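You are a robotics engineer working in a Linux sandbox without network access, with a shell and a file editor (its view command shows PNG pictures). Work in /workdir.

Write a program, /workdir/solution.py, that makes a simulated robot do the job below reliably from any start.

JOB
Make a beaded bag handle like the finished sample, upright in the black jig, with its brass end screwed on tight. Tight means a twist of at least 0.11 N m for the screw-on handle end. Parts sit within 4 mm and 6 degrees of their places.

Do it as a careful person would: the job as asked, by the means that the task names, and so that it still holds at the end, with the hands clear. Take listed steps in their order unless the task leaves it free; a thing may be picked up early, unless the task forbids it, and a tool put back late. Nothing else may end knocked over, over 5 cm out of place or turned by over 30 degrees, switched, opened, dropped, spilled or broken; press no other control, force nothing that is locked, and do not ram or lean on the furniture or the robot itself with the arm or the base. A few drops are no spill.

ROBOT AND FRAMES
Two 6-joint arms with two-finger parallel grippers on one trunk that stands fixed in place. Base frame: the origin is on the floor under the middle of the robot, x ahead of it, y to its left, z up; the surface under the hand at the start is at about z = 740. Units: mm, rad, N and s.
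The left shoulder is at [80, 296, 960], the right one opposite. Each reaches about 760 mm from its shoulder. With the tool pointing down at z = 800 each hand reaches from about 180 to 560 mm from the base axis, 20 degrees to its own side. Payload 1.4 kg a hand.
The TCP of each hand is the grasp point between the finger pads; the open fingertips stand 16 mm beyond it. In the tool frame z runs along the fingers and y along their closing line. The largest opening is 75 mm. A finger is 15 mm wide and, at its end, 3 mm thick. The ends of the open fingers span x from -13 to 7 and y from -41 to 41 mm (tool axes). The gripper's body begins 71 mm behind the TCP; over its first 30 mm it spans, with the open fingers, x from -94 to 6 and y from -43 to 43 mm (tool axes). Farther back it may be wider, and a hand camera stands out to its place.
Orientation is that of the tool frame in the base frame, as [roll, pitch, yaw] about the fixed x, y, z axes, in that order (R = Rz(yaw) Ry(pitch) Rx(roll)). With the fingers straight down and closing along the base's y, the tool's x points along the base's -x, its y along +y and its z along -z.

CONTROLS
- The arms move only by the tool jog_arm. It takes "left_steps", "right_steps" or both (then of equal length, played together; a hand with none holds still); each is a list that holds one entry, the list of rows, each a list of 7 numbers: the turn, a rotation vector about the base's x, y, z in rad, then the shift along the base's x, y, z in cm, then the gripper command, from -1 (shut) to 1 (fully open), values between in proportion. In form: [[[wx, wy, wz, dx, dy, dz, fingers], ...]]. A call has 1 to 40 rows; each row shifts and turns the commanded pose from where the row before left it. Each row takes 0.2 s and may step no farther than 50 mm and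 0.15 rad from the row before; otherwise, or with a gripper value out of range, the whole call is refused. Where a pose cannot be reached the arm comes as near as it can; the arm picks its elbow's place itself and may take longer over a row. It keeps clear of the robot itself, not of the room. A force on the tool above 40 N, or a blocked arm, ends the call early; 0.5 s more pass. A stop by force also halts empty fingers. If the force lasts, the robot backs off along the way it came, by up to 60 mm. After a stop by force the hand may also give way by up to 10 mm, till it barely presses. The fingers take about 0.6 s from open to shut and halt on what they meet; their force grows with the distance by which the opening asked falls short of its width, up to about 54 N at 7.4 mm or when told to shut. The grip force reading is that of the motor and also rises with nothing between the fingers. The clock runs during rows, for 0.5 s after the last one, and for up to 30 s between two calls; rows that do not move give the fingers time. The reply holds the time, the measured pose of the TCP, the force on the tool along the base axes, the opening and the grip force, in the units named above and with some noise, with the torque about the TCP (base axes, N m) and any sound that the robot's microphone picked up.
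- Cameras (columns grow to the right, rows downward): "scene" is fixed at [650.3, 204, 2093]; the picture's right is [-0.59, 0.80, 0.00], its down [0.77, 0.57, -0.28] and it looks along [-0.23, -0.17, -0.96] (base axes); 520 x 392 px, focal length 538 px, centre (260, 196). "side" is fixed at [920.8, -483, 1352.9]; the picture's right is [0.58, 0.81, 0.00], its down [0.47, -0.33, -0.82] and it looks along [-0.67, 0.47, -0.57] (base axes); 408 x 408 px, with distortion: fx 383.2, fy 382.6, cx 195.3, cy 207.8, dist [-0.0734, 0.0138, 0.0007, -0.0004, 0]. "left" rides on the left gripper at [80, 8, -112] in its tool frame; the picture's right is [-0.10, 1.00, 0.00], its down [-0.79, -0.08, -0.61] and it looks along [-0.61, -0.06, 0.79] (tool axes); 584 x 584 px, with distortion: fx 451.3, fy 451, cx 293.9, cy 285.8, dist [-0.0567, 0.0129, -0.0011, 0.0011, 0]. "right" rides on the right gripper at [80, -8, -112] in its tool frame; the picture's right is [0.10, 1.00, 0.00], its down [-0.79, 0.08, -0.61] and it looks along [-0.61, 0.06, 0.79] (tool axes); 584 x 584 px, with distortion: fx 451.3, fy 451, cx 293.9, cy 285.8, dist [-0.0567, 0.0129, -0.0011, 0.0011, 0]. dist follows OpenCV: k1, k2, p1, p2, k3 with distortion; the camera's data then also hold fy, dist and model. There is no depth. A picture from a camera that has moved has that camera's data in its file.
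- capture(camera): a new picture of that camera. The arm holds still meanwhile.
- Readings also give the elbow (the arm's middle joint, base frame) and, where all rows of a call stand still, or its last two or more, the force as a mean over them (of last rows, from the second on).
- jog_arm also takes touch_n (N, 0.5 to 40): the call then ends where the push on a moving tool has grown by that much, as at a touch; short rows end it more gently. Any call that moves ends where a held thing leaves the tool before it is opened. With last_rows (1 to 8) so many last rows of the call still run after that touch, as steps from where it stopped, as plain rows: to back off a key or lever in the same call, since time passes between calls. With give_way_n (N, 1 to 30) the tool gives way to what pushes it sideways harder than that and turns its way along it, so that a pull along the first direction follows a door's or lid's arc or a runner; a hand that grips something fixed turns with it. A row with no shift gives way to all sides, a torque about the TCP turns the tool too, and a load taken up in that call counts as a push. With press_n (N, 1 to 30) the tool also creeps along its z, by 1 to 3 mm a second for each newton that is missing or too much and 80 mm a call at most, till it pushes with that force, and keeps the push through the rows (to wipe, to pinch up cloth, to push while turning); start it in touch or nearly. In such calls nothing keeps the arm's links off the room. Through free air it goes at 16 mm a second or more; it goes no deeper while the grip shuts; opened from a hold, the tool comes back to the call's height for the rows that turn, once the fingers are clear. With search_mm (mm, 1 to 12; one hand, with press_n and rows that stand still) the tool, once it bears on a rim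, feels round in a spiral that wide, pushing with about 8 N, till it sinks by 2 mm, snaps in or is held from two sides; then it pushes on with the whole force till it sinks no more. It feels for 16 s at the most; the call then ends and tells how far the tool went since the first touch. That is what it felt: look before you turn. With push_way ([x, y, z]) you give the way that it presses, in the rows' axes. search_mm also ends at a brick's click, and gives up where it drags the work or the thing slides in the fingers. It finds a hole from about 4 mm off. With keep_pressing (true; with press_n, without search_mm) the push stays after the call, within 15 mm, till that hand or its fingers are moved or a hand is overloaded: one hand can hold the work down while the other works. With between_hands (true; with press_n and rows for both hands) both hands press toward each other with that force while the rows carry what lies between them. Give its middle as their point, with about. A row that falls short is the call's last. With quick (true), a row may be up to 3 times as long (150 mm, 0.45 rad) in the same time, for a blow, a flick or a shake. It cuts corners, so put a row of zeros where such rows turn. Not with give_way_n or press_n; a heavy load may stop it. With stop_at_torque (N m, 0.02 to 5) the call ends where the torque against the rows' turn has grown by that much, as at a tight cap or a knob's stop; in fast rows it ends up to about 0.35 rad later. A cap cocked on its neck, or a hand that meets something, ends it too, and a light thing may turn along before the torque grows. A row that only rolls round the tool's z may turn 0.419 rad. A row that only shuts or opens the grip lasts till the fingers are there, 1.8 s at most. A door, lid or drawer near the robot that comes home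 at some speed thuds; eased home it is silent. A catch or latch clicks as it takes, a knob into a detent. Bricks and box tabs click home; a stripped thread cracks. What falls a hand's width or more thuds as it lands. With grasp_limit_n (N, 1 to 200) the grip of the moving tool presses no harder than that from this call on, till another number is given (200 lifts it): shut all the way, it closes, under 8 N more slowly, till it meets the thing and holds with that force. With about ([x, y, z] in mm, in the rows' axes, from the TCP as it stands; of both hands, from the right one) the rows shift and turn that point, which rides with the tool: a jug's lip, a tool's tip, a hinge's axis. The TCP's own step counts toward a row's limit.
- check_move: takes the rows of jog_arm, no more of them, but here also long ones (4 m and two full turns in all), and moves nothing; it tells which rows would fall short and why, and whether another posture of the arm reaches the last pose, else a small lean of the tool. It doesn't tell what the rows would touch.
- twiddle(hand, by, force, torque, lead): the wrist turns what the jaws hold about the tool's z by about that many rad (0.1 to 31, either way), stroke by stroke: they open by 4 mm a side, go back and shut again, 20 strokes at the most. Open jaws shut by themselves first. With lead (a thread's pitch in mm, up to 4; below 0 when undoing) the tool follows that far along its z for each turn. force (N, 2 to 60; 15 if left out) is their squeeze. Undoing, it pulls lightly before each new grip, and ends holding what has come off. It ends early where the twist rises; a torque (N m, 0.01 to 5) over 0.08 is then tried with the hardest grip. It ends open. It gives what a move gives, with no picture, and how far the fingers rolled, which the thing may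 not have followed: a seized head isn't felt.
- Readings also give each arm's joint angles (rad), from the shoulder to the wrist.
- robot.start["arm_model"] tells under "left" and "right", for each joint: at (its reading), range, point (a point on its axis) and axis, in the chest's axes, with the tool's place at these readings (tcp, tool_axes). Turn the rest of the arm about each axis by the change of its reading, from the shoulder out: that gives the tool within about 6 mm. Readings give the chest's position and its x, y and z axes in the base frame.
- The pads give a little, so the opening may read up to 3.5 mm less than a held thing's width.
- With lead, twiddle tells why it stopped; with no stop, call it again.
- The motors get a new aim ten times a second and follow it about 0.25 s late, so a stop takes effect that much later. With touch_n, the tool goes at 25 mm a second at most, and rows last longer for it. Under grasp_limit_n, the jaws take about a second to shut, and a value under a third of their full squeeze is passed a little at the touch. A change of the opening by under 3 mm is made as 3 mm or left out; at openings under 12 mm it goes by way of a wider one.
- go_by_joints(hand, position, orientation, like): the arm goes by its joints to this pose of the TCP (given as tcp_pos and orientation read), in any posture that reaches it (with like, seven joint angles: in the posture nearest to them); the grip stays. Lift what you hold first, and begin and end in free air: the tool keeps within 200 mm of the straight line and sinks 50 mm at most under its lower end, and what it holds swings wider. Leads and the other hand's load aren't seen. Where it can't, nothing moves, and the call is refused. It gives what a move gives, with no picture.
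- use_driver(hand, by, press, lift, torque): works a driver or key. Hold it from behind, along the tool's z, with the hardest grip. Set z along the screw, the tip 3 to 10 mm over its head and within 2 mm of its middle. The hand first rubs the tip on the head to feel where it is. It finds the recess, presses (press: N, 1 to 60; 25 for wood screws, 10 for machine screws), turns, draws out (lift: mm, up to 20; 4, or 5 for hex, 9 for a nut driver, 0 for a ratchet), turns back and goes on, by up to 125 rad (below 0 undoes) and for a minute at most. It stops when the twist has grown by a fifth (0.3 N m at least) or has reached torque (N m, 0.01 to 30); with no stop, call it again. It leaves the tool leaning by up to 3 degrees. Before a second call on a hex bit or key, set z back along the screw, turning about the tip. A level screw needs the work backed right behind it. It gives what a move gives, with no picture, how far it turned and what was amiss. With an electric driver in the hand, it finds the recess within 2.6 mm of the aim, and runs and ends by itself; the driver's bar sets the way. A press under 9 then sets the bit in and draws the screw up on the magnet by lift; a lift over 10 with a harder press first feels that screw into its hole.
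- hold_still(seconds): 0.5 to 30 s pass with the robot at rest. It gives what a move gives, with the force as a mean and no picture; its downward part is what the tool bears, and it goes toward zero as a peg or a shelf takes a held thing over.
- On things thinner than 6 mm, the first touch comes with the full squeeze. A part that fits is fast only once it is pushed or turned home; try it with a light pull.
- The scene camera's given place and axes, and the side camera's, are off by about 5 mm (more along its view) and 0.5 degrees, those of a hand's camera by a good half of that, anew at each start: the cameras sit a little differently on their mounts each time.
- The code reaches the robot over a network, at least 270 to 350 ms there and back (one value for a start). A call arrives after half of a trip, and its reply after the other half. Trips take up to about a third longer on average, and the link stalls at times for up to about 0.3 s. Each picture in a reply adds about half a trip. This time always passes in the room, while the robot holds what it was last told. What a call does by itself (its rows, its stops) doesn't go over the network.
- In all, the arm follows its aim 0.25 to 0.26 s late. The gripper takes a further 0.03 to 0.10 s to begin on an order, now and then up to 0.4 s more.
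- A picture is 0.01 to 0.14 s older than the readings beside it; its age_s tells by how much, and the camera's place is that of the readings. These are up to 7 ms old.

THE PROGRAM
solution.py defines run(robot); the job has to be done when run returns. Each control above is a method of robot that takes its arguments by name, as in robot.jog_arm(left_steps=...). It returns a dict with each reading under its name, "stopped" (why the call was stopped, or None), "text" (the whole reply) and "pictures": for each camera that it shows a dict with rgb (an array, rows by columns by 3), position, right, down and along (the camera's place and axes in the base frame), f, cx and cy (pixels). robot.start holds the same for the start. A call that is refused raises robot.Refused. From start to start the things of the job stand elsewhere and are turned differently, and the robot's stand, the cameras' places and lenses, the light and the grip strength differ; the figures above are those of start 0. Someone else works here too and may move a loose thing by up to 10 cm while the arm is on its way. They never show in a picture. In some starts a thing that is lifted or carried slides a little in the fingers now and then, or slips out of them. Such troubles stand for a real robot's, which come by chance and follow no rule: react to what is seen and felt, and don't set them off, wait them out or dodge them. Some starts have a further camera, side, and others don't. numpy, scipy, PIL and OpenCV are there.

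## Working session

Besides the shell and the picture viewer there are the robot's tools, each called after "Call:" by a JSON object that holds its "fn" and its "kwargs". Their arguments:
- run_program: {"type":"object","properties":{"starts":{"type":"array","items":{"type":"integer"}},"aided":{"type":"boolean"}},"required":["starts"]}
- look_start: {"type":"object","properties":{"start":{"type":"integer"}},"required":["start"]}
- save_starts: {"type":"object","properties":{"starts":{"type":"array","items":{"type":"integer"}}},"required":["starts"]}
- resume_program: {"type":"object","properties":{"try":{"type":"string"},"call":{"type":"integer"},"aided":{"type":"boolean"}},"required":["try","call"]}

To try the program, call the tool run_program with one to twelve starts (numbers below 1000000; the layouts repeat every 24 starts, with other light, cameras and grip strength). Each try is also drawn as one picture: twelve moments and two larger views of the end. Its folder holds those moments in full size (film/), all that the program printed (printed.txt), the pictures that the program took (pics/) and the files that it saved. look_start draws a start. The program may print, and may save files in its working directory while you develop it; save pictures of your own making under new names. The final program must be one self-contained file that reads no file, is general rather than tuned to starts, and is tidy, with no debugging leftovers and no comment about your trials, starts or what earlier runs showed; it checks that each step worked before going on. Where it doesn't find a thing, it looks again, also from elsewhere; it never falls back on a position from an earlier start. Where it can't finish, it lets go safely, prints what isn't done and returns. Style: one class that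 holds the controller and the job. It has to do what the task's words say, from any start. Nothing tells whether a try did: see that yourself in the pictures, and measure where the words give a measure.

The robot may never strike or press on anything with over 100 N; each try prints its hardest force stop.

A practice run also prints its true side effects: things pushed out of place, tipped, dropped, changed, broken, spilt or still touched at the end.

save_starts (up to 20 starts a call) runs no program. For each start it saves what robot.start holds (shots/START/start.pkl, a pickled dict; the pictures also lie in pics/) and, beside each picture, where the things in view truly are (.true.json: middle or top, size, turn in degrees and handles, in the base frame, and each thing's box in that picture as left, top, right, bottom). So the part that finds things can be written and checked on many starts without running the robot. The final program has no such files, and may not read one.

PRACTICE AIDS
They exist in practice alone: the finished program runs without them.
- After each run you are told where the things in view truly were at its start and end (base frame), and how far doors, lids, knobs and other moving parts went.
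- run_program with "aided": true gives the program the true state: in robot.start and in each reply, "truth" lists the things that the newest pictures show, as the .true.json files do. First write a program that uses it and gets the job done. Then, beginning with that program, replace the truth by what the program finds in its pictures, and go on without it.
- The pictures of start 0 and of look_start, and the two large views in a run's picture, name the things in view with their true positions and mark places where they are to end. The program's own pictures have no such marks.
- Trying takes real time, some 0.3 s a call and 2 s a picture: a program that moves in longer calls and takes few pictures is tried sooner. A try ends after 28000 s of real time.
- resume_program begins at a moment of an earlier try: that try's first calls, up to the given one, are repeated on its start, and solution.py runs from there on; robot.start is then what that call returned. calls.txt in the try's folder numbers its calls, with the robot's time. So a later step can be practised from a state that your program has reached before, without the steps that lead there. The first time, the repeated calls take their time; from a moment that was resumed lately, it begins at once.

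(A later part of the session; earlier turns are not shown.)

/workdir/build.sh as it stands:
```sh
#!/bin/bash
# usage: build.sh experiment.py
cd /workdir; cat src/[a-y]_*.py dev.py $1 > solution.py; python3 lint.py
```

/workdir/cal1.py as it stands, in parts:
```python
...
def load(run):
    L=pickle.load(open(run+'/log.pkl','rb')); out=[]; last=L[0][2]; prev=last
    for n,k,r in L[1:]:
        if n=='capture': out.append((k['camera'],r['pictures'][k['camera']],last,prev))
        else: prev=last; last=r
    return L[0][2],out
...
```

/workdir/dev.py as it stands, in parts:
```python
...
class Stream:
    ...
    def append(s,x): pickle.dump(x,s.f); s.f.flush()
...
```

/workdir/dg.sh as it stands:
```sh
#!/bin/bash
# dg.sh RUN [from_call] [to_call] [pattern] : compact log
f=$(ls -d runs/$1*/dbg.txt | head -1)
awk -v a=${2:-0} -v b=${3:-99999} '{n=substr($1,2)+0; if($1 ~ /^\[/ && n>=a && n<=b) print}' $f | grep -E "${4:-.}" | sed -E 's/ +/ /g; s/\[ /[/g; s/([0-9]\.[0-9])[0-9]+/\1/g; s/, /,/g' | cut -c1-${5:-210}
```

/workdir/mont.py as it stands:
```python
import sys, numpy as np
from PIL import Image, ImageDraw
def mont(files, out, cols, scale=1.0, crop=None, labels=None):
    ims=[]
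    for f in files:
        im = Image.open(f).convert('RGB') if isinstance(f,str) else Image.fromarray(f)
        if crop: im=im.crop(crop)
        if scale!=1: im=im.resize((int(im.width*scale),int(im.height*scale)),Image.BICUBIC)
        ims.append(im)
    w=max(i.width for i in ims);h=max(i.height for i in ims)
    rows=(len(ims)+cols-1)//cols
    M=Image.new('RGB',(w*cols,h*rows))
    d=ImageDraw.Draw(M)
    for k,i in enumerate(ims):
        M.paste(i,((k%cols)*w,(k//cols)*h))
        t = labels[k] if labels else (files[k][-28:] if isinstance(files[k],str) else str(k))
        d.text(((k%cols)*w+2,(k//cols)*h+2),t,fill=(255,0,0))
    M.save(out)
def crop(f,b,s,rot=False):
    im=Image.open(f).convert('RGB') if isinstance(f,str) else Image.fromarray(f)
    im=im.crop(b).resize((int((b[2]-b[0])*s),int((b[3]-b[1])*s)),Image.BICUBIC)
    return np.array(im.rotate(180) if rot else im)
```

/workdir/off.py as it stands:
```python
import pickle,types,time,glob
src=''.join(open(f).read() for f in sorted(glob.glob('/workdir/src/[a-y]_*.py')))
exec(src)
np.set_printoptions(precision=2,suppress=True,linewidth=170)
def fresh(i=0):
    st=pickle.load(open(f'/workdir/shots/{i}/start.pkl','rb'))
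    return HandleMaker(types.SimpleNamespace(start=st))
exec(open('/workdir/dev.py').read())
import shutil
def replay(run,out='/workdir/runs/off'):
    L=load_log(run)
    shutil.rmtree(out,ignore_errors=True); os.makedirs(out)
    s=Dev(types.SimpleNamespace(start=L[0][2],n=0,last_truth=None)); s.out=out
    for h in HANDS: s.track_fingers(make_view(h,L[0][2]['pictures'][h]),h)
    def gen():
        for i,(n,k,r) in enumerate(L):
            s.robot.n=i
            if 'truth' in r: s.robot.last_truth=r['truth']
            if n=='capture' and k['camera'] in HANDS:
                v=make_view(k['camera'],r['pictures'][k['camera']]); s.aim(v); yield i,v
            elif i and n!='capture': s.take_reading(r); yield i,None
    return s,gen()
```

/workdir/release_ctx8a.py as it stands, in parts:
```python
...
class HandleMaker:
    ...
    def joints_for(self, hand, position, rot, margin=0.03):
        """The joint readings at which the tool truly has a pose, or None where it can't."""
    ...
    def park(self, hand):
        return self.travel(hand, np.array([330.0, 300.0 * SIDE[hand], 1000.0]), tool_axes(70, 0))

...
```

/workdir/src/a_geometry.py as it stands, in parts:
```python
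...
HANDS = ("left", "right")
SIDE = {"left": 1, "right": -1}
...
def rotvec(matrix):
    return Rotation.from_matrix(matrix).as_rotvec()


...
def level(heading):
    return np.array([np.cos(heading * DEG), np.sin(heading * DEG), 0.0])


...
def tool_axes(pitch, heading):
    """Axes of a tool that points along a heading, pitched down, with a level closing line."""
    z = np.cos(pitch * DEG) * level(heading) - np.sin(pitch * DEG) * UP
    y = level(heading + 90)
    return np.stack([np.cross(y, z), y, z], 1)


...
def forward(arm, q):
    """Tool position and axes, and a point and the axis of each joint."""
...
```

View /workdir/v/a.png

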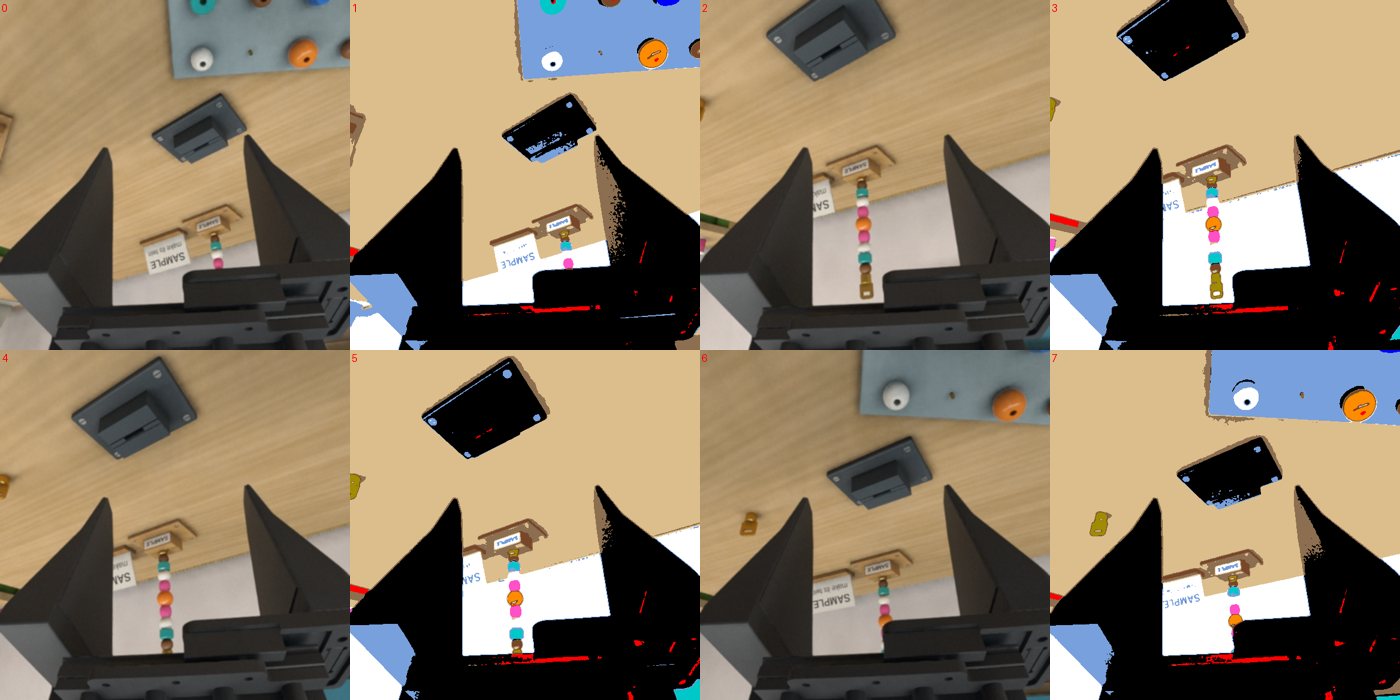

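```bash
cd /workdir && ./dg.sh 040_start1032 318 343 "jog|GRIP|SCAN|FETCH|SETB" 230; echo; ./dg.sh 040_start1034 50 72 "jog|GAUGE|SETB|track.* rod" 200
```

```text
[318] jog left n=9 [0.2 -0.1 -19.2] -> [548.3 2.8 972.6] pitch 48.8 head -31.0 F [1.6,-1.4,-0.5] T [0.0,0.0,0.0] w 21.9 26.4 {'touch_n': 14} 
[321] jog left n=9 [-0.3 -0.1 -58.2] -> [548.5 3.1 923.2] pitch 48.9 head -31.0 F [-1.0,-0.1,0.2] T [0.0,0.0,-0.0] w 21.9 26.1 
[322] jog left n=3 [0. 0. 0.] -> [547.9 3.0 921.9] pitch 49.0 head -31.0 F [-1.9,0.0,0.6] T [0.0,0.0,0.0] w 44.0 0.1 
[323] jog left n=7 [-50.8 30.7 22.3 ] -> [497.7 33.3 938.1] pitch 48.8 head -31.1 F [1.2,-1.1,0.3] T [0.0,0.0,0.0] w 44.0 0.1 
[324] FETCH teal
[324] SCAN [323.9 335.2 758.1] 290 25
[325] jog left n=3 [0. 0. 0.] -> [497.7 33.3 937.0] pitch 48.7 head -31.1 F [1.3,-0.6,-0.1] T [0.0,0.0,0.0] w 74.8 0.1 
[326] jog left n=16 [-236.6 255.0 -45.3] -> [264.3 289.5 894.1] pitch 90.1 head 32.7 F [1.3,-0.2,-0.4] T [-0.0,0.0,-0.0] w 74.8 0.0 
[327] SCAN [323.7 334.9 758.7 ] 290 -25
[328] jog left n=12 [-13.7 59.9 -0.4] -> [251.8 349.7 893.9] pitch 90.2 head -17.7 F [0.8,0.1,0.3] T [0.0,-0.0,0.0] w 74.8 0.1 
[329] GRIP teal bead 2 left pitch 49 lean 0 cost -32 suits True t 0.1
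[330] jog left n=3 [0. 0. 0.] -> [251.4 349.7 894.0] pitch 90.1 head -17.7 F [1.2,-0.5,-0.6] T [0.0,0.0,0.0] w 42.4 0.0 
[331] jog left n=12 [71.0 -15.3 -74.3] -> [313.2 337.7 823.1] pitch 54.0 head 7.3 F [0.9,0.4,-0.6] T [-0.0,0.0,0.0] w 42.4 0.0 row 10 (row 10: the arm would meet the robot's body; short by 3.0 mm and 0.0 rad)
[331] SETBACK the left arm was stopped on its way: row 10 (row 10: the arm would meet the robot's body; short by 3.0 mm and 0.0 rad)
[333] jog left n=3 [0. 0. 0.] -> [313.1 337.7 823.1] pitch 54.0 head 7.3 F [1.2,-0.2,0.1] T [-0.0,0.0,-0.0] w 42.4 0.0 
[334] jog left n=6 [0.7 0.1 31.6] -> [313.7 337.8 853.7] pitch 53.8 head 7.6 F [0.0,-0.4,-0.1] T [0.0,0.0,-0.0] w 42.4 0.0 
[335] jog right n=3 [0. 0. 0.] -> [421.0 -161.2 1013.4 ] pitch 51.7 head 54.2 F [1.0,-0.2,-1.3] T [0.0,-0.0,0.0] w 75.1 0.1 
[335] FETCH teal
[335] SCAN [324.0 335.1 758.1] 290 25
[336] jog left n=3 [0. 0. 0.] -> [314.6 337.7 855.3] pitch 53.8 head 7.6 F [-1.3,-0.7,-1.0] T [-0.0,-0.0,0.0] w 75.1 0.1 
[337] jog left n=11 [-51.8 -49.6 39.2] -> [265.4 288.6 891.3 ] pitch 90.2 head 32.5 F [-0.6,-0.1,-1.4] T [0.0,0.0,-0.0] w 75.1 0.1 
[338] SCAN [323.6 334.9 758.8] 290 -25
[339] jog left n=12 [-15.9 62.9 2.5 ] -> [251.5 350.1 894.1] pitch 90.0 head -17.4 F [-0.3,0.0,0.7] T [0.0,0.0,0.0] w 75.1 0.1 
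[340] GRIP teal bead 2 left pitch 49 lean 0 cost -32 suits True t 0.1
[341] jog left n=3 [0. 0. 0.] -> [250.8 350.7 894.2] pitch 90.1 head -17.5 F [0.0,-0.7,-0.2] T [-0.0,-0.0,0.0] w 42.1 0.1 
[342] jog left n=12 [71.5 -16.2 -74.3] -> [314.2 336.5 823.7] pitch 53.4 head 7.5 F [1.6,0.1,-0.1] T [0.0,-0.0,0.0] w 42.1 0.2 row 10 (row 10: the arm would meet the robot's body; short by 4.0 mm and 0.0 rad)
[342] SETBACK the left arm was stopped on its way: row 10 (row 10: the arm would meet the robot's body; short by 4.0 mm and 0.0 rad)

[50] jog left n=13 [69.9 -147.6 -104.2] -> [403.3 160.9 898.2] pitch 42.2 head -51.7 F [0.0,-0.5,0.4] T [0.0,0.0,0.0] w 75.0 0.1 
[51] track right rod 0.9 (0.9 n=201) px [4.1 -0. ] pos [536.5 -2.7 809.4] d [-0.3 1.1 0.1 ] z [-0.0 0.7] yaw -0.5
[52] track left rod 0.9 (0.9 n=147) px [0.0 -0.6] pos [536.5 -3.0 809.1 ] d [-0.3 0.6 0.0] z [0.0 0.9] yaw 0.3
[52] GAUGE rod est [-3.2 -0.9 915.9] tilt 1 true [-3. -1. 916.] tilt 1 in tool [0.4 0.0 -1.2]
[53] jog right n=2 [5.4 1.9 -11.0] -> [532.8 1.7 884.4] pitch 21.1 head -10.3 F [-1.1,-0.8,-0.7] T [-0.0,0.0,0.0] w 4.2 53.3 
[54] jog left n=9 [91.6 8.9 -18.3] -> [492.1 166.5 883.0] pitch 42.1 head -77.9 F [-0.8,0.0,0.9] T [0.0,-0.0,0.0] w 75.0 0.1 
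[55] track right rod 0.9 (0.9 n=202) px [-0.0 0.0] pos [538.4 -0.9 795.7 ] d [0.0 -0.0 0.0] z [0.3 1.1] yaw -0.2
[56] track left rod 0.9 (0.9 n=192) px [0.5 -0.6] pos [538.7 -0.6 795.6] d [0.1 0.3 0.0] z [0.3 1.1] yaw 0.9
[56] GAUGE rod est [-1.1 1.4 902.4] tilt 1 true [-1. 1. 902.] tilt 1 in tool [0.3 0.0 -0.8]
[57] jog right n=2 [0.2 -1.9 -14.3] -> [533.3 2.7 875.0] pitch 20.8 head -11.0 F [2.4,2.7,-0.3] T [-0.0,0.0,0.0] w 4.2 52.7 
[58] track right rod 0.9 (0.9 n=201) px [0.0 -0.0] pos [539.8 1.8 786.1] d [-0.0 0.0 0.0] z [-0.1 -0.2 ] yaw -0.5
[59] track left rod 0.9 (0.9 n=204) px [-0.3 -2.1] pos [539.6 1.9 784.6] d [-0.2 0.0 -1.4] z [-0.3 -0.0] yaw 0.2
[59] GAUGE rod est [-1.3 1.6 891.6] tilt 0 true [-1. 1. 891.] tilt 1 in tool [0.4 0.0 -0.9]
[60] jog right n=2 [1.2 -0.4 7.4] -> [534. 1.0 874.3] pitch 20.7 head -10.8 F [3.4,4.0,-1.2] T [-0.0,-0.0,-0.0] w 4.2 53.0 
[61] track right rod 1.0 (0.9 n=201) px [0.0 -0.4] pos [540.7 0.4 785.4] d [-0.4 0.0 0.0] z [-0.3 -0.3] yaw -0.4
[62] track left rod 0.9 (0.9 n=204) px [-0.1 0.0] pos [540.9 0.4 785.9] d [-0.1 -0.0 0.0] z [-0.3 -0.3] yaw 0.2
[62] GAUGE rod est [0.0 -0.3 893.0] tilt 0 true [0. -1. 893.] tilt 1 in tool [0.4 0.0 -1.1]
[63] jog right n=10 [-0.7 -0.7 -31.0] -> [540.5 3.5 863.0] pitch 18.8 head -11.2 F [-0.9,0.2,2.2] T [-0.0,0.1,-0.0] w 4.2 53.4 {'touch_n': 14} 
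[64] track right rod 1.0 (0.9 n=202) px [-0.1 -0.1] pos [550.3 4.5 774.5] d [-0.0 -0.0 -0. ] z [-2.4 -1.4 ] yaw -0.9
[65] track left rod 0.8 (0.9 n=205) px [-0.0 0.1] pos [551.1 4.6 776.1] d [0.0 -0.2 0. ] z [-2.4 -1.5] yaw -0.5
[65] GAUGE rod est [6.2 1.6 883.0] tilt 3 true [6. 1. 883.] tilt 3 in tool [0.3 0.0 -0.9]
[65] SETBACK the rod went past its place
[67] jog left n=3 [0. 0. 0.] -> [492.3 166.2 883.1 ] pitch 42.1 head -77.9 F [-0.9,-1.5,0.5] T [-0.0,0.0,0.0] w 75.0 0.0 
[68] jog right n=6 [1.3 0.9 38.9] -> [536.6 0.0 880.7] pitch 20.3 head -11.2 F [0.0,0.0,-2.0] T [0.0,-0.0,-0.0] w 4.2 53.0 
[69] jog left n=9 [-88.2 -5.9 23.1] -> [405.4 163.1 898.3] pitch 42.2 head -52.0 F [1.2,0.4,-0.1] T [0.0,0.0,0.0] w 75.0 0.0 
[70] jog right n=2 [-5.9 1.9 19.9] -> [534.1 0.7 904.3] pitch 20.0 head -10.2 F [1.5,0.4,-1.3] T [0.0,-0.0,-0.0] w 4.2 52.7 
[71] track right rod 0.9 (0.9 n=202) px [0.2 0.2] pos [541.9 0.3 815.5] d [0.1 0.0 -0.0] z [-0.9 -0.4] yaw -0.2
[72] track left rod 0.9 (0.9 n=147) px [-0.5 -0.9] pos [541.0 0.7 815.3] d [-0.7 0.8 0.1] z [-0.6 -0.4] yaw 1.1
[72] GAUGE rod est [-1.3 -0.3 921.4] tilt 1 true [-1. -2. 921.] tilt 1 in tool [0.4 0.0 -1.1]
```

```bash
cd /workdir && grep -c "went past" runs/032*/dbg.txt | tr '\n' ' '; grep -h SETBACK runs/032*/dbg.txt | cut -c1-120; cat > r3.py <<'EOF'
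import json,glob,sys,os,numpy as np
np.set_printoptions(precision=1,suppress=True,linewidth=170)
d=glob.glob('/workdir/runs/'+sys.argv[1])[0]
M={'left':np.array([80,8,-112.]),'right':np.array([80,-8,-112.])}
def ax(h):
    s=1 if h=='left' else -1
    from scipy.spatial.transform import Rotation as Rt
    return Rt.from_matrix(np.array([[-0.10*s,1,0],[-0.79,-0.08*s,-0.61],[-0.61,-0.06*s,0.79]]).T).as_matrix()
rows=[]
for f in sorted(glob.glob(d+'/pics/*_left.json')+glob.glob(d+'/pics/*_right.json')):
    j=json.load(open(f)); h=f.split('_')[-1][:-5]; R=np.array([j['right'],j['down'],j['along']]).T@ax(h).T
    rows.append((int(os.path.basename(f)[:3]),h,np.array(j['position'])-R@M[h],np.degrees(np.arcsin(-R[2,2]))))
seq=[];
for n,h,p,pi in rows:
    if h=='left' and np.hypot(p[0]-550,p[1])<45 and p[2]>930 and n>60: seq.append((n,p,pi))
    elif h=='left' and seq:
        if len(seq)>=int(sys.argv[2]): print('---'); [print(' ',*x) for x in seq]
        seq=[]
EOF
for s in 1028 1033; do echo == $s; python3 r3.py 039_start$s 8; done
```

```text
runs/032_start1012/dbg.txt:0 runs/032_start1013/dbg.txt:0 runs/032_start1014/dbg.txt:0 runs/032_start1015/dbg.txt:1 runs/032_start1016/dbg.txt:0 runs/032_start1017/dbg.txt:0 runs/032_start1018/dbg.txt:0 runs/032_start1019/dbg.txt:0 runs/032_start1020/dbg.txt:0 runs/032_start1021/dbg.txt:0 runs/032_start1022/dbg.txt:0 runs/032_start1023/dbg.txt:0 [402] SETBACK the brown bead 2 went past its place
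== 1028
---
  164 [ 545.2    1.6 1018.6] 49.13212334797243
  167 [ 548.7   -0.6 1007.6] 48.764707686598825
  170 [550.   -1.  988.4] 49.04637583296578
  173 [550.4  -0.3 989.6] 48.914020599407685
  176 [550.6   1.4 989.4] 48.82990136254203
  180 [549.    0.  989.2] 48.76960103456643
  183 [549.4  -0.9 988.1] 49.18021909804601
  186 [548.9  -1.2 972.3] 49.025249971037034
---
  444 [ 545.6    1.8 1019.1] 49.05483661595313
  447 [ 549.9   -1.  1004.7] 43.90371266339162
  450 [548.9   1.3 989.7] 43.95400689543559
  453 [554.1  -3.1 981.9] 41.48817904108835
  458 [ 546.8    2.3 1021. ] 48.6126675706544
  461 [ 549.7    0.  1001. ] 43.28540862554664
  465 [548.   -0.1 990.5] 43.266731956830796
  468 [550.1  -0.8 989.1] 43.217190069349414
  471 [549.    0.7 989.4] 43.068228850176126
  474 [549.4   2.8 973.2] 42.89804449221844
== 1033
---
  118 [ 545.8   -0.6 1030.3] 45.24739163301882
  121 [ 546.7   -6.4 1016.3] 42.61361813647238
  124 [ 547.4   -7.6 1004.6] 42.00290365033441
  128 [551.7 -12.9 995.3] 39.997067093419815
  133 [ 547.5   -5.5 1035.6] 44.66442821082329
  136 [ 547.2   -3.3 1013. ] 41.33046262452566
  140 [ 548.    -6.5 1001.5] 41.34254831425135
  143 [ 547.5   -5.7 1001.3] 41.16484410796996
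  146 [ 547.3   -6.  1001.8] 41.10326166707349
  150 [547.1  -7.1 985.5] 40.94560351590029
---
  176 [ 544.    -4.6 1029.6] 45.242833401690994
  179 [ 549.9   -7.9 1012.8] 45.22206244636497
  183 [548.   -6.6 999.2] 45.609975166294966
  186 [ 549.8   -7.6 1002.4] 45.2220341072769
  189 [ 550.4   -7.4 1003.4] 44.89572013920737
  192 [ 549.9   -4.4 1003. ] 45.006065679908794
  195 [ 549.7   -6.  1000.2] 44.8686134175221
  199 [548.8  -6.6 998.6] 44.96759742454372
  202 [549.2  -7.8 986.8] 44.73640624565601
  205 [548.   -7.3 975.8] 45.320083321283
---
  275 [ 545.7   -2.4 1034.2] 45.082995001100656
  278 [ 547.5   -5.3 1018. ] 44.73157290635516
  281 [ 544.7   -6.5 1001.3] 45.03468341648827
  285 [ 546.4   -6.6 1001.9] 44.99470575319311
  288 [ 547.3   -5.7 1003. ] 44.669677829204105
  291 [ 546.9   -5.2 1002.5] 44.76192734010381
  294 [ 547.5   -4.2 1002.2] 44.766830694123314
  297 [548.4  -4.3 982. ] 44.91831287158497
---
  365 [ 546.4   -5.5 1032.8] 44.50318053394981
  368 [ 544.8   -4.6 1014. ] 45.15968181843845
  371 [ 545.5   -6.5 1003.9] 44.758559053990496
  375 [552.  -10.7 996.2] 42.18508227606644
  380 [ 546.1   -5.1 1033.7] 44.843434464824355
  383 [ 548.2   -4.1 1014.7] 44.94196812805834
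  386 [ 548.2   -3.8 1001.7] 43.9734458338248
  389 [ 545.2   -5.4 1003.1] 43.73355434680284
  392 [ 546.5   -5.6 1002.4] 43.54125575355764
  395 [545.   -5.8 986.8] 43.48211236402938/workdir/r3.py:12: RuntimeWarning: invalid value encountered in arcsin
  rows.append((int(os.path.basename(f)[:3]),h,np.array(j['position'])-R@M[h],np.degrees(np.arcsin(-R[2,2]))))
```

```bash
cd /workdir && ls runs/039_start1028/pics | grep png | sed -n '/^44[4-9]\|^45/p' | tr '\n' ' '; python3 - <<'EOF'
from mont import *
import json,numpy as np,glob
ims=[];lab=[]
for s,ns in (('1028',(450,453)),('1033',(124,128)),('1033',(371,375))):
    for n in ns:
        for h in ('left','right'):
            f=[g for k in range(n,n+3) for g in glob.glob(f'runs/039_start{s}/pics/{k}_{h}.png')][0]
            j=json.load(open(f[:-3]+'json')); R=np.array([j['right'],j['down'],j['along']])
            if h=='left': c=(293,235)
            else:
                l=R@(np.array([550,0,975.])-j['position']); c=(j['cx']+j['f']*l[0]/l[2],j['cy']+j['f']*l[1]/l[2])
            r=85 if h=='left' else 60
            ims.append(crop(f,(int(c[0]-r),int(c[1]-r),int(c[0]+r),int(c[1]+r)),340/(2*r),True)); lab.append(f[9:].replace('/pics',''))
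mont(ims,'v/a.png',4,labels=lab)
EOF
```

```text
444_left.png 445_right.png 447_left.png 448_right.png 450_left.png 451_right.png 453_left.png 454_right.png 458_left.png 459_right.png 
```

View /workdir/v/a.png

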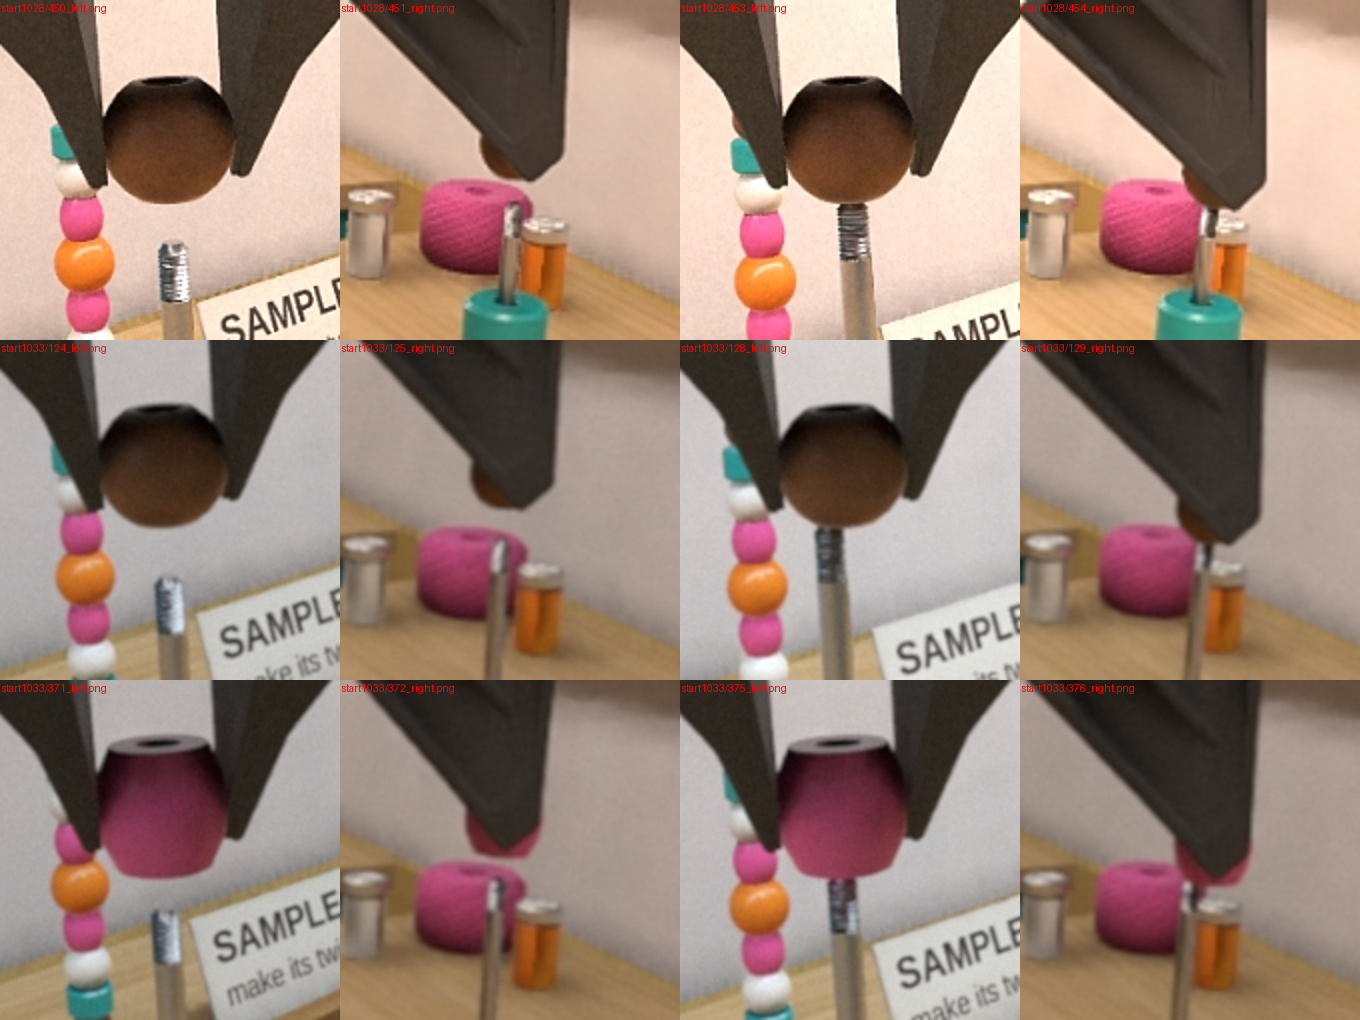

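```bash
cd /workdir && cat > r4.py <<'EOF'
import re,glob,sys,numpy as np
out=[]
for f in sorted(sum((glob.glob(f'/workdir/runs/{r}_*/dbg.txt') for r in sys.argv[1:]),[])):
    ph=''
    for l in open(f):
        if 'FETCH' in l: ph=l.split()[-1]
        m=re.search(r' F \[([^\]]*)\]',l)
        if m:
            F=np.linalg.norm([float(x) for x in m[1].split(',')]); out.append((F,f.split('/')[3],ph,re.sub(r' +',' ',l.strip())[:200]))
out.sort(reverse=True)
for o in out[:16]: print('%.1f'%o[0],*o[1:])
EOF
python3 r4.py 032 040; awk '{t=$2; if(NR>1) print $1, t-p, $4; p=t}' runs/039_start1028/calls.txt | sed -n '36,64p' | tr '\n' ';'
```

```text
9.8 032_start1020 rod [77] jog right n=7 [-0.4 3.62 -8.03] -> [540.52 1.81 860.61] pitch 17.1 head -14.5 F [-6.6, -2.3, 6.9] T [-0.17, 0.4, -0.1] w 4.0 55.5 {'touch_n': 14}
9.5 040_start1030 white [175] jog left n=24 [105.38 -65.97 184.64] -> [ 557.22 0.83 1020.32] pitch 44.9 head -31.3 F [-8.0, 3.8, -3.5] T [-0.06, -0.05, -0.02] w 22.4 28.4
9.5 032_start1013 white [163] jog left n=24 [ 5.31 -136.63 185.28] -> [ 545.47 -1.36 1021.2 ] pitch 49.2 head -31.9 F [-6.9, 5.0, -4.1] T [-0.02, -0.05, -0.03] w 22.4 27.0
9.4 040_start1030 rod [69] jog right n=7 [ -0.79 0.88 -10.44] -> [558.8 -1.41 860.17] pitch 18.7 head -13.4 F [-6.7, -3.7, 5.5] T [-0.05, 0.27, -0.03] w 4.1 49.2 {'touch_n': 14}
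9.1 032_start1013 brown [93] jog left n=25 [ 76.59 -170.79 185.21] -> [ 546.69 0.84 1020.9 ] pitch 49.2 head -31.6 F [-7.1, 4.5, -3.5] T [-0.05, -0.08, 0.04] w 18.4 27.5
9.1 032_start1014 pink [210] jog left n=2 [ -0.56 -0.74 -16.69] -> [550.24 -3.04 990.03] pitch 49.3 head -31.0 F [8.0, -3.6, 2.3] T [0.06, 0.09, -0.04] w 20.0 26.5
9.0 032_start1015 teal [359] jog left n=2 [-0.51 -0.99 -9.38] -> [ 553.94 -0.01 1003.65] pitch 48.9 head -31.4 F [7.1, -5.0, 2.5] T [0.02, 0.05, 0.02] w 22.9 30.1
8.8 032_start1019 brown [98] jog left n=14 [ 29.13 -253.1 185.65] -> [ 553.12 10.9 1017.38] pitch 49.4 head -30.8 F [-7.2, 3.6, -3.6] T [0.01, -0.09, 0.05] w 18.3 26.1
8.8 032_start1023 pink [266] jog left n=2 [ 1.8 1.89 -13.89] -> [544.75 2.17 992.62] pitch 49.2 head -31.3 F [6.8, -4.5, 3.3] T [0.0, 0.06, 0.02] w 20.9 25.9
8.7 040_start1030 brown [99] jog left n=13 [ 13.59 -198.26 185.1 ] -> [ 553.89 -0.36 1017.68] pitch 45.4 head -31.5 F [-6.7, 3.7, -4.2] T [-0.07, 0.0, -0.02] w 18.4 28.8
8.7 040_start1030 pink [222] jog left n=2 [ 1.94 -1.11 -16.47] -> [557.81 -0.4 993.44] pitch 45.4 head -30.6 F [-6.5, 4.1, -4.0] T [-0.05, -0.05, -0.03] w 19.4 29.4
8.6 032_start1013 end [456] jog right n=16 [ 2.08 -11.54 2.18] -> [547.3 -11.21 992.96] pitch 32.4 head 77.3 F [-7.9, -0.9, -3.3] T [0.0, -0.04, -0.03] w 44.0 0.0
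8.6 032_start1016 teal [336] jog left n=16 [ 74.57 -311.56 186.32] -> [ 538.51 12.35 1016.52] pitch 49.2 head -30.9 F [-7.0, 3.4, -3.6] T [-0.03, -0.06, -0.06] w 23.2 27.0
8.6 032_start1015 end [468] jog right n=7 [-0.32 -0.17 -5.04] -> [553.51 -7.05 997.03] pitch 47.4 head 47.4 F [7.4, 3.6, 2.4] T [-0.02, 0.07, 0.0] w 22.9 35.7 {'touch_n': 14}
8.5 032_start1015 pink [195] jog left n=27 [ 174.66 -130.69 185.1 ] -> [ 554.75 -0. 1020.03] pitch 49.1 head -31.2 F [-6.6, 4.3, -3.3] T [-0.01, -0.02, -0.04] w 19.9 28.9
8.5 040_start1028 teal [374] jog left n=9 [ 0.18 -0.11 -20.13] -> [548.07 0.36 971.9 ] pitch 48.9 head -31.3 F [6.9, -4.6, 2.0] T [0.0, 0.05, 0.04] w 22.6 27.3 {'touch_n': 14}
37 0.4 capture;38 2.8 jog_arm;39 0.3 capture;40 1.9 jog_arm;41 0.3 capture;42 1.9 jog_arm;43 1.7 jog_arm;44 2.3 jog_arm;45 2 jog_arm;46 3.7 jog_arm;47 3.6 jog_arm;48 8.1 jog_arm;49 3.6 jog_arm;50 0.3 capture;51 0.7 capture;52 1.9 jog_arm;53 2.7 jog_arm;54 0.3 capture;55 0.6 capture;56 1.9 jog_arm;57 0.3 capture;58 0.6 capture;59 1.9 jog_arm;60 0.3 capture;61 0.6 capture;62 2 jog_arm;63 0.4 capture;64 0.6 capture;65 3.8 jog_arm;
```

```bash
cd /workdir && cat >> r3.py <<'EOF'
if len(sys.argv)>3:
    print('; '.join('%d%s %s %.0f'%(n,h[0],np.round(p).astype(int),pi) for n,h,p,pi in rows if h==sys.argv[5] and int(sys.argv[3])<=n<=int(sys.argv[4])).replace('  ',' '))
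EOF
python3 r3.py 039_start1028 99 30 100 right 2>/dev/null; python3 r3.py 039_start1028 99 476 800 right 2>/dev/null; awk '{t=$2; if(NR>1 && $4=="jog_arm") printf "%d:%.1f ", $1, t-p; p=t}' runs/039_start1028/calls.txt | cut -d' ' -f170-
```

```text
32r [ 504 -195 1003] 55; 34r [ 623 -171 930] 40; 40r [ 364 -239 966] 89; 42r [ 298 -281 897] nan; 45r [ 291 -220 899] 89; 49r [ 356 -199 829] 71; 51r [ 353 -203 798] 70; 54r [ 353 -201 783] 70; 66r [543 -1 900] 21; 71r [545 -4 882] 20; 74r [545  1 873] 20; 78r [546  0 873] 19; 81r [545 -1 874] 19; 85r [544 -2 864] 19; 88r [543  1 863] 18; 92r [544  2 842] 18
479r [ 421 -163 1015] 51; 481r [ 422 -222 884] 88; 483r [ 415 -167 885] 89; 486r [ 478 -181 830] 46; 488r [ 479 -185 800] 46; 490r [ 478 -185 785] 46; 499r [ 548  -1 1035] 46; 502r [ 549  -5 1020] 46; 505r [ 549  -6 1007] 46; 508r [ 548  -4 1004] 46; 511r [ 548  -3 1004] 46; 514r [547 -2 996] 46; 517r [549 -4 994] 46; 525r [ 545  -8 1038] 32; 527r [544 -2 995] 31; 533r [548 -8 993] 32; 539r [548 -10 994] 31; 546r [547 -9 995] 31; 553r [549 -9 996] 31; 561r [550 -8 992] 32; 569r [548 -9 992] 31; 575r [549 -9 994] 31; 581r [547 -8 996] 31; 589r [548 -9 995] 31; 596r [549 -10 994] 31; 602r [547 -8 993] 32; 610r [546 -9 994] 31; 617r [547 -8 994] 31; 624r [547 -10 992] 31; 631r [547 -9 992] 31; 639r [548 -11 994] 31; 646r [549 -10 992] 31; 652r [548 -9 990] 31; 659r [548 -10 992] 31; 665r [549 -9 990] 31; 671r [548 -9 992] 32; 677r [547 -9 991] 31; 685r [550 -9 991] 31; 691r [547 -10 991] 32; 702r [376 -95 930] 40
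316:5.7 317:3.2 319:2.9 321:1.9 323:1.9 324:1.2 325:2.3 326:2.2 327:2.1 328:4.1 331:1.8 334:1.8 337:1.8 340:3.5 343:3.8 344:1.6 345:2.3 347:1.9 348:3.9 350:6.8 352:5.9 353:3.1 355:2.8 357:1.8 359:1.8 360:2.2 361:2.3 362:2.1 363:4.3 366:2.0 369:2.1 372:3.4 375:3.1 376:1.6 377:2.3 379:2.0 380:3.6 382:6.1 384:5.8 385:2.9 387:2.9 389:1.9 391:1.7 392:2.2 393:2.3 394:2.5 395:4.1 398:2.0 401:2.0 404:3.5 407:2.9 408:1.4 409:1.3 412:2.1 415:2.1 418:2.1 421:1.9 424:3.3 427:2.8 428:1.6 429:2.3 431:3.4 433:3.9 435:2.8 436:3.0 438:2.8 440:1.9 442:1.7 443:2.0 444:2.3 445:2.0 446:1.7 447:2.7 448:5.9 451:1.9 454:1.8 457:1.9 460:1.9 463:3.2 466:1.9 469:2.3 470:2.2 472:1.8 473:2.2 475:2.3 478:2.5 479:3.2 480:1.7 481:4.1 484:3.5 485:5.4 486:1.7 487:4.0 490:2.5 491:6.1 492:1.6 493:4.1 496:1.5 497:3.2 498:7.2 499:1.7 500:4.1 503:1.5 504:1.3 505:2.2 506:5.3 507:1.6 508:4.1 511:1.6 512:3.4 513:4.8 514:1.9 515:4.0 518:2.5 519:6.1 520:1.6 521:4.1 524:3.1 525:5.2 526:1.7 527:4.1 530:1.5 531:2.3 532:4.8 533:2.6 534:4.1 537:1.6 538:2.8 539:4.8 540:1.7 541:4.1 544:2.4 545:4.9 546:1.6 547:4.1 550:1.7 551:2.8 552:6.1 553:1.7 554:4.0 557:1.5 558:2.2 559:6.1 560:1.7 561:4.1 564:1.6 565:2.9 566:6.9 567:1.8 568:4.1 571:1.5 572:2.4 573:6.9 574:1.7 575:4.2 578:1.6 579:3.2 580:4.8 581:2.2 582:4.0 585:1.5 586:2.2 587:5.3 588:1.7 589:4.0 592:3.2 593:7.1 594:1.6 595:4.0 598:2.6 599:6.4 600:1.6 601:4.1 604:3.3 605:5.9 606:1.6 607:4.1 610:2.5 611:4.8 612:1.7 613:4.0 616:3.1 617:6.5 618:1.7 619:4.0 622:1.5 623:2.4 624:7.7 625:1.7 626:4.0 629:3.2 630:6.0 631:1.9 632:4.0 635:1.5 636:2.6 637:8.9 638:1.3 639:1.6 640:2.3 641:3.4 642:4.3 643:3.1 645:1.9 646:1.4 647:1.2 648:3.1 
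```

```bash
cd /workdir
cat > x20.py <<'EOF'
def experiment(s):
    for h in HANDS: s.park(h)
    R=np.random.default_rng(1); out=[]
    for i in range(700):
        h=HANDS[i%2]; sh=s.arms[h].points[0]
        az=R.uniform(-75,45)*SIDE[h]; r=R.uniform(170,330); p=np.r_[(sh+r*level(az))[:2],R.choice([765,820,900,1000])]
        rot=tool_axes(R.uniform(35,90),az+R.uniform(-70,70))
        q=s.joints_for(h,p,rot,0.02)
        if q is None: continue
        path=[s.joints[h]]+list(np.linspace(s.joints[h],q,9)[1:]); poses=[forward(s.arms[h],x)[:2] for x in path]
        rows=[[*map(float,rotvec(b[1]@a[1].T)),*map(float,(b[0]-a[0])/10),1.0] for a,b in zip(poses,poses[1:])]
        try: rep=s.robot._r.check_move(**{h+'_steps':[rows]})
        except s.robot.Refused as e: rep={'text':'REFUSED '+str(e)}
        out.append((h,q,poses[-1],{k:v for k,v in rep.items() if k!='pictures'}))
    pickle.dump((out,s.arms),open('probe.pkl','wb')); print(len(out))
EOF
./build.sh x20.py
```

```text
lint done
```

Call:
{"fn": "run_program", "kwargs": {"starts": [0], "aided": true}}

```text
start 0: the program ran to its end; ended at 248 s after 671 calls; force stops 0; side effects: none; picture: runs/041_start0/film.png
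truly, at the start (base frame, mm): handle rod middle [501.0, -250.0, 766.0], turned -158.0 degrees; small round bead middle [406.0, 242.0, 759.0], turned -75.0 degrees; drum bead middle [320.0, 334.0, 757.0], turned -75.0 degrees; round bead middle [478.0, 204.0, 760.0], turned -75.0 degrees; barrel bead middle [362.0, 174.0, 760.0], turned -75.0 degrees; large round bead middle [450.0, 311.0, 763.0], turned -75.0 degrees; barrel bead middle [378.0, 349.0, 760.0], turned -75.0 degrees; round bead middle [334.0, 281.0, 760.0], turned -75.0 degrees; drum bead middle [420.0, 189.0, 757.0], turned -75.0 degrees; small round bead middle [436.0, 364.0, 759.0], turned -75.0 degrees; screw-on handle end middle [587.0, -98.0, 759.0], turned -88.0 degrees; disc bead middle [348.0, 227.0, 755.0], turned -75.0 degrees; bicone bead middle [392.0, 296.0, 760.0], turned -75.0 degrees; bead board middle [399.0, 269.0, 748.0], turned -75.0 degrees; rod rest middle [497.0, -243.0, 755.0], turned -68.0 degrees
truly, at the end (base frame, mm): handle rod middle [501.0, -250.0, 766.0], turned -158.0 degrees; small round bead middle [406.0, 242.0, 759.0], turned -75.0 degrees; drum bead middle [320.0, 334.0, 757.0], turned -75.0 degrees; round bead middle [478.0, 204.0, 760.0], turned -75.0 degrees; barrel bead middle [362.0, 174.0, 760.0], turned -75.0 degrees; large round bead middle [450.0, 311.0, 763.0], turned -75.0 degrees; barrel bead middle [378.0, 349.0, 760.0], turned -75.0 degrees; round bead middle [334.0, 281.0, 760.0], turned -75.0 degrees; drum bead middle [420.0, 189.0, 757.0], turned -75.0 degrees; small round bead middle [436.0, 364.0, 759.0], turned -75.0 degrees; screw-on handle end middle [587.0, -98.0, 759.0], turned -88.0 degrees; bicone bead middle [392.0, 296.0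, 760.0], turned -75.0 degrees; disc bead middle [348.0, 227.0, 755.0], turned -75.0 degrees; bead board middle [399.0, 269.0, 748.0], turned -75.0 degrees; rod rest middle [497.0, -243.0, 755.0], turned -68.0 degrees
669
```

Call:
{"fn": "resume_program", "kwargs": {"try": "039_start1028", "call": 82, "aided": true}}

```text
start 1028: the program crashed; ended at 158 s after 0 calls; force stops 0; side effects: none; picture: runs/042_start1028/film.png
truly, at the start (base frame, mm): handle rod middle [355.0, -181.0, 766.0], turned -174.0 degrees; small round bead middle [536.0, 226.0, 759.0], turned -92.0 degrees; drum bead middle [481.0, 339.0, 757.0], turned -92.0 degrees; round bead middle [594.0, 169.0, 760.0], turned -92.0 degrees; barrel bead middle [474.0, 174.0, 760.0], turned -92.0 degrees; large round bead middle [599.0, 279.0, 763.0], turned -92.0 degrees; barrel bead middle [541.0, 336.0, 760.0], turned -92.0 degrees; round bead middle [479.0, 284.0, 760.0], turned -92.0 degrees; drum bead middle [534.0, 172.0, 757.0], turned -92.0 degrees; small round bead middle [601.0, 334.0, 759.0], turned -92.0 degrees; screw-on handle end middle [484.0, -184.0, 759.0], turned -108.0 degrees; rod rest middle [354.0, -174.0, 755.0], turned -84.0 degrees; disc bead middle [477.0, 229.0, 755.0], turned -92.0 degrees
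truly, at the end (base frame, mm): handle rod middle [550.0, 0.0, 859.0], turned 90.0 degrees; small round bead middle [536.0, 226.0, 759.0], turned -92.0 degrees; drum bead middle [481.0, 339.0, 757.0], turned -92.0 degrees; round bead middle [594.0, 169.0, 760.0], turned -92.0 degrees; barrel bead middle [474.0, 174.0, 760.0], turned -92.0 degrees; large round bead middle [599.0, 279.0, 763.0], turned -92.0 degrees; barrel bead middle [541.0, 336.0, 760.0], turned -92.0 degrees; round bead middle [479.0, 284.0, 760.0], turned -92.0 degrees; drum bead middle [534.0, 172.0, 757.0], turned -92.0 degrees; small round bead middle [601.0, 334.0, 759.0], turned -92.0 degrees; screw-on handle end middle [484.0, -184.0, 759.0], turned -108.0 degrees; disc bead middle [477.0, 229.0, 755.0], turned -92.0 degrees; bicone bead middle [539.0, 281.0, 760.0], turned -92.0 degrees; bead board middle [538.0, 254.0, 748.0], turned -92.0 degrees; rod rest middle [356.0, -174.0, 755.0], turned -84.0 degrees; sample handle middle [810.0, -130.0, 874.0], turned -90.0 degrees
Traceback (most recent call last):
  File "solution.py", line 1723, in run
    else: d=Dev(rec)
            ~~~^^^^^
  File "solution.py", line 621, in __init__
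    view, (position, rot) = make_view(hand, robot.start["pictures"][hand]), self.read_pose(hand)
                                            ~~~~~~~~~~~~~~~~~~~~~~~^^^^^^
KeyError: 'right'
```

```bash
cd /workdir && cat > r5.py <<'EOF'
from off import *
import collections,re
out,arms=pickle.load(open('runs/041_start0/probe.pkl','rb'))
print(out[0][3]); 
c=collections.Counter(re.sub(r'[-\d.]+','N',o[3]['text'])[:150] for o in out)
for k,v in c.most_common(6): print(v,k)
print(arms['left'].points, arms['left'].tcp)
EOF
python3 r5.py
```

```text
{'stopped': None, 'text': 'every row is in reach', 'every row is in reach': '', 'truth': [{'name': 'handle rod', 'centre': [501.0, -250.0, 766.0], 'size': [24.0, 18.0, 214.0], 'yaw': -158.0, 'tilt': 90, 'foot_top_z': [755.0, 778.0]}, {'name': 'small round bead', 'centre': [406.0, 242.0, 759.0], 'size': [21.0, 21.0, 18.0], 'yaw': -75.0, 'tilt': 0, 'foot_top_z': [750.0, 768.0]}, {'name': 'drum bead', 'centre': [320.0, 334.0, 757.0], 'size': [24.0, 24.0, 15.0], 'yaw': -75.0, 'tilt': 0, 'foot_top_z': [750.0, 765.0]}, {'name': 'round bead', 'centre': [478.0, 204.0, 760.0], 'size': [24.0, 24.0, 20.0], 'yaw': -75.0, 'tilt': 0, 'foot_top_z': [750.0, 770.0]}, {'name': 'barrel bead', 'centre': [362.0, 174.0, 760.0], 'size': [22.0, 22.0, 20.0], 'yaw': -75.0, 'tilt': 0, 'foot_top_z': [750.0, 770.0]}, {'name': 'large round bead', 'centre': [450.0, 311.0, 763.0], 'size': [30.0, 30.0, 25.0], 'yaw': -75.0, 'tilt': 0, 'foot_top_z': [750.0, 775.0]}, {'name': 'barrel bead', 'centre': [378.0, 349.0, 760.0], 'size': [22.0, 22.0, 20.0], 'yaw': -75.0, 'tilt': 0, 'foot_top_z': [750.0, 770.0]}, {'name': 'round bead', 'centre': [334.0, 281.0, 760.0], 'size': [24.0, 24.0, 20.0], 'yaw': -75.0, 'tilt': 0, 'foot_top_z': [750.0, 770.0]}, {'name': 'drum bead', 'centre':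 [420.0, 189.0, 757.0], 'size': [24.0, 24.0, 15.0], 'yaw': -75.0, 'tilt': 0, 'foot_top_z': [750.0, 765.0]}, {'name': 'small round bead', 'centre': [436.0, 364.0, 759.0], 'size': [21.0, 21.0, 18.0], 'yaw': -75.0, 'tilt': 0, 'foot_top_z': [750.0, 768.0]}, {'name': 'screw-on handle end', 'centre': [587.0, -98.0, 759.0], 'size': [24.0, 18.0, 39.0], 'yaw': -88.0, 'tilt': 0, 'foot_top_z': [740.0, 779.0]}, {'name': 'bicone bead', 'centre': [392.0, 296.0, 760.0], 'size': [26.0, 26.0, 20.0], 'yaw': -75.0, 'tilt': 0, 'foot_top_z': [750.0, 770.0]}, {'name': 'disc bead', 'centre': [348.0, 227.0, 755.0], 'size': [28.0, 28.0, 10.0], 'yaw': -75.0, 'tilt': 0, 'foot_top_z': [750.0, 760.0]}, {'name': 'bead board', 'centre': [399.0, 269.0, 748.0], 'size': [230.0, 180.0, 17.0], 'yaw': -75.0, 'tilt': 0, 'foot_top_z': [740.0, 757.0]}, {'name': 'rod rest', 'centre': [497.0, -243.0, 755.0], 'size': [160.0, 50.0, 30.0], 'yaw': -68.0, 'tilt': 0, 'foot_top_z': [740.0, 770.0]}]}
536 every row is in reach
42 left hand would fall short: row N (row N: the arm would meet the robot's body; short by N mm and N rad; no clear posture reaches the last pose from he
32 right hand would fall short: row N (row N: the arm would meet the robot's body; short by N mm and N rad; no clear posture reaches the last pose from h
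24 right hand would fall short: row N, N (row N: the arm would meet the robot's body; short by N mm and N rad; no clear posture reaches the last pose fro
16 left hand would fall short: row N, N (row N: the arm would meet the robot's body; short by N mm and N rad; no clear posture reaches the last pose from
10 left hand would fall short: row N, N, N (row N: the arm would meet the robot's body; short by N mm and N rad; no clear posture reaches the last pose f
[[  60.1  300.1  919.2]
 [  79.6  295.7  960.1]
 [ 117.7  287.3 1221.2]
 [ 363.6  232.6 1207.7]
 [ 401.7  224.1 1133.5]
 [ 362.9  232.7 1098.4]] [318.1 232.4 967.7]
```

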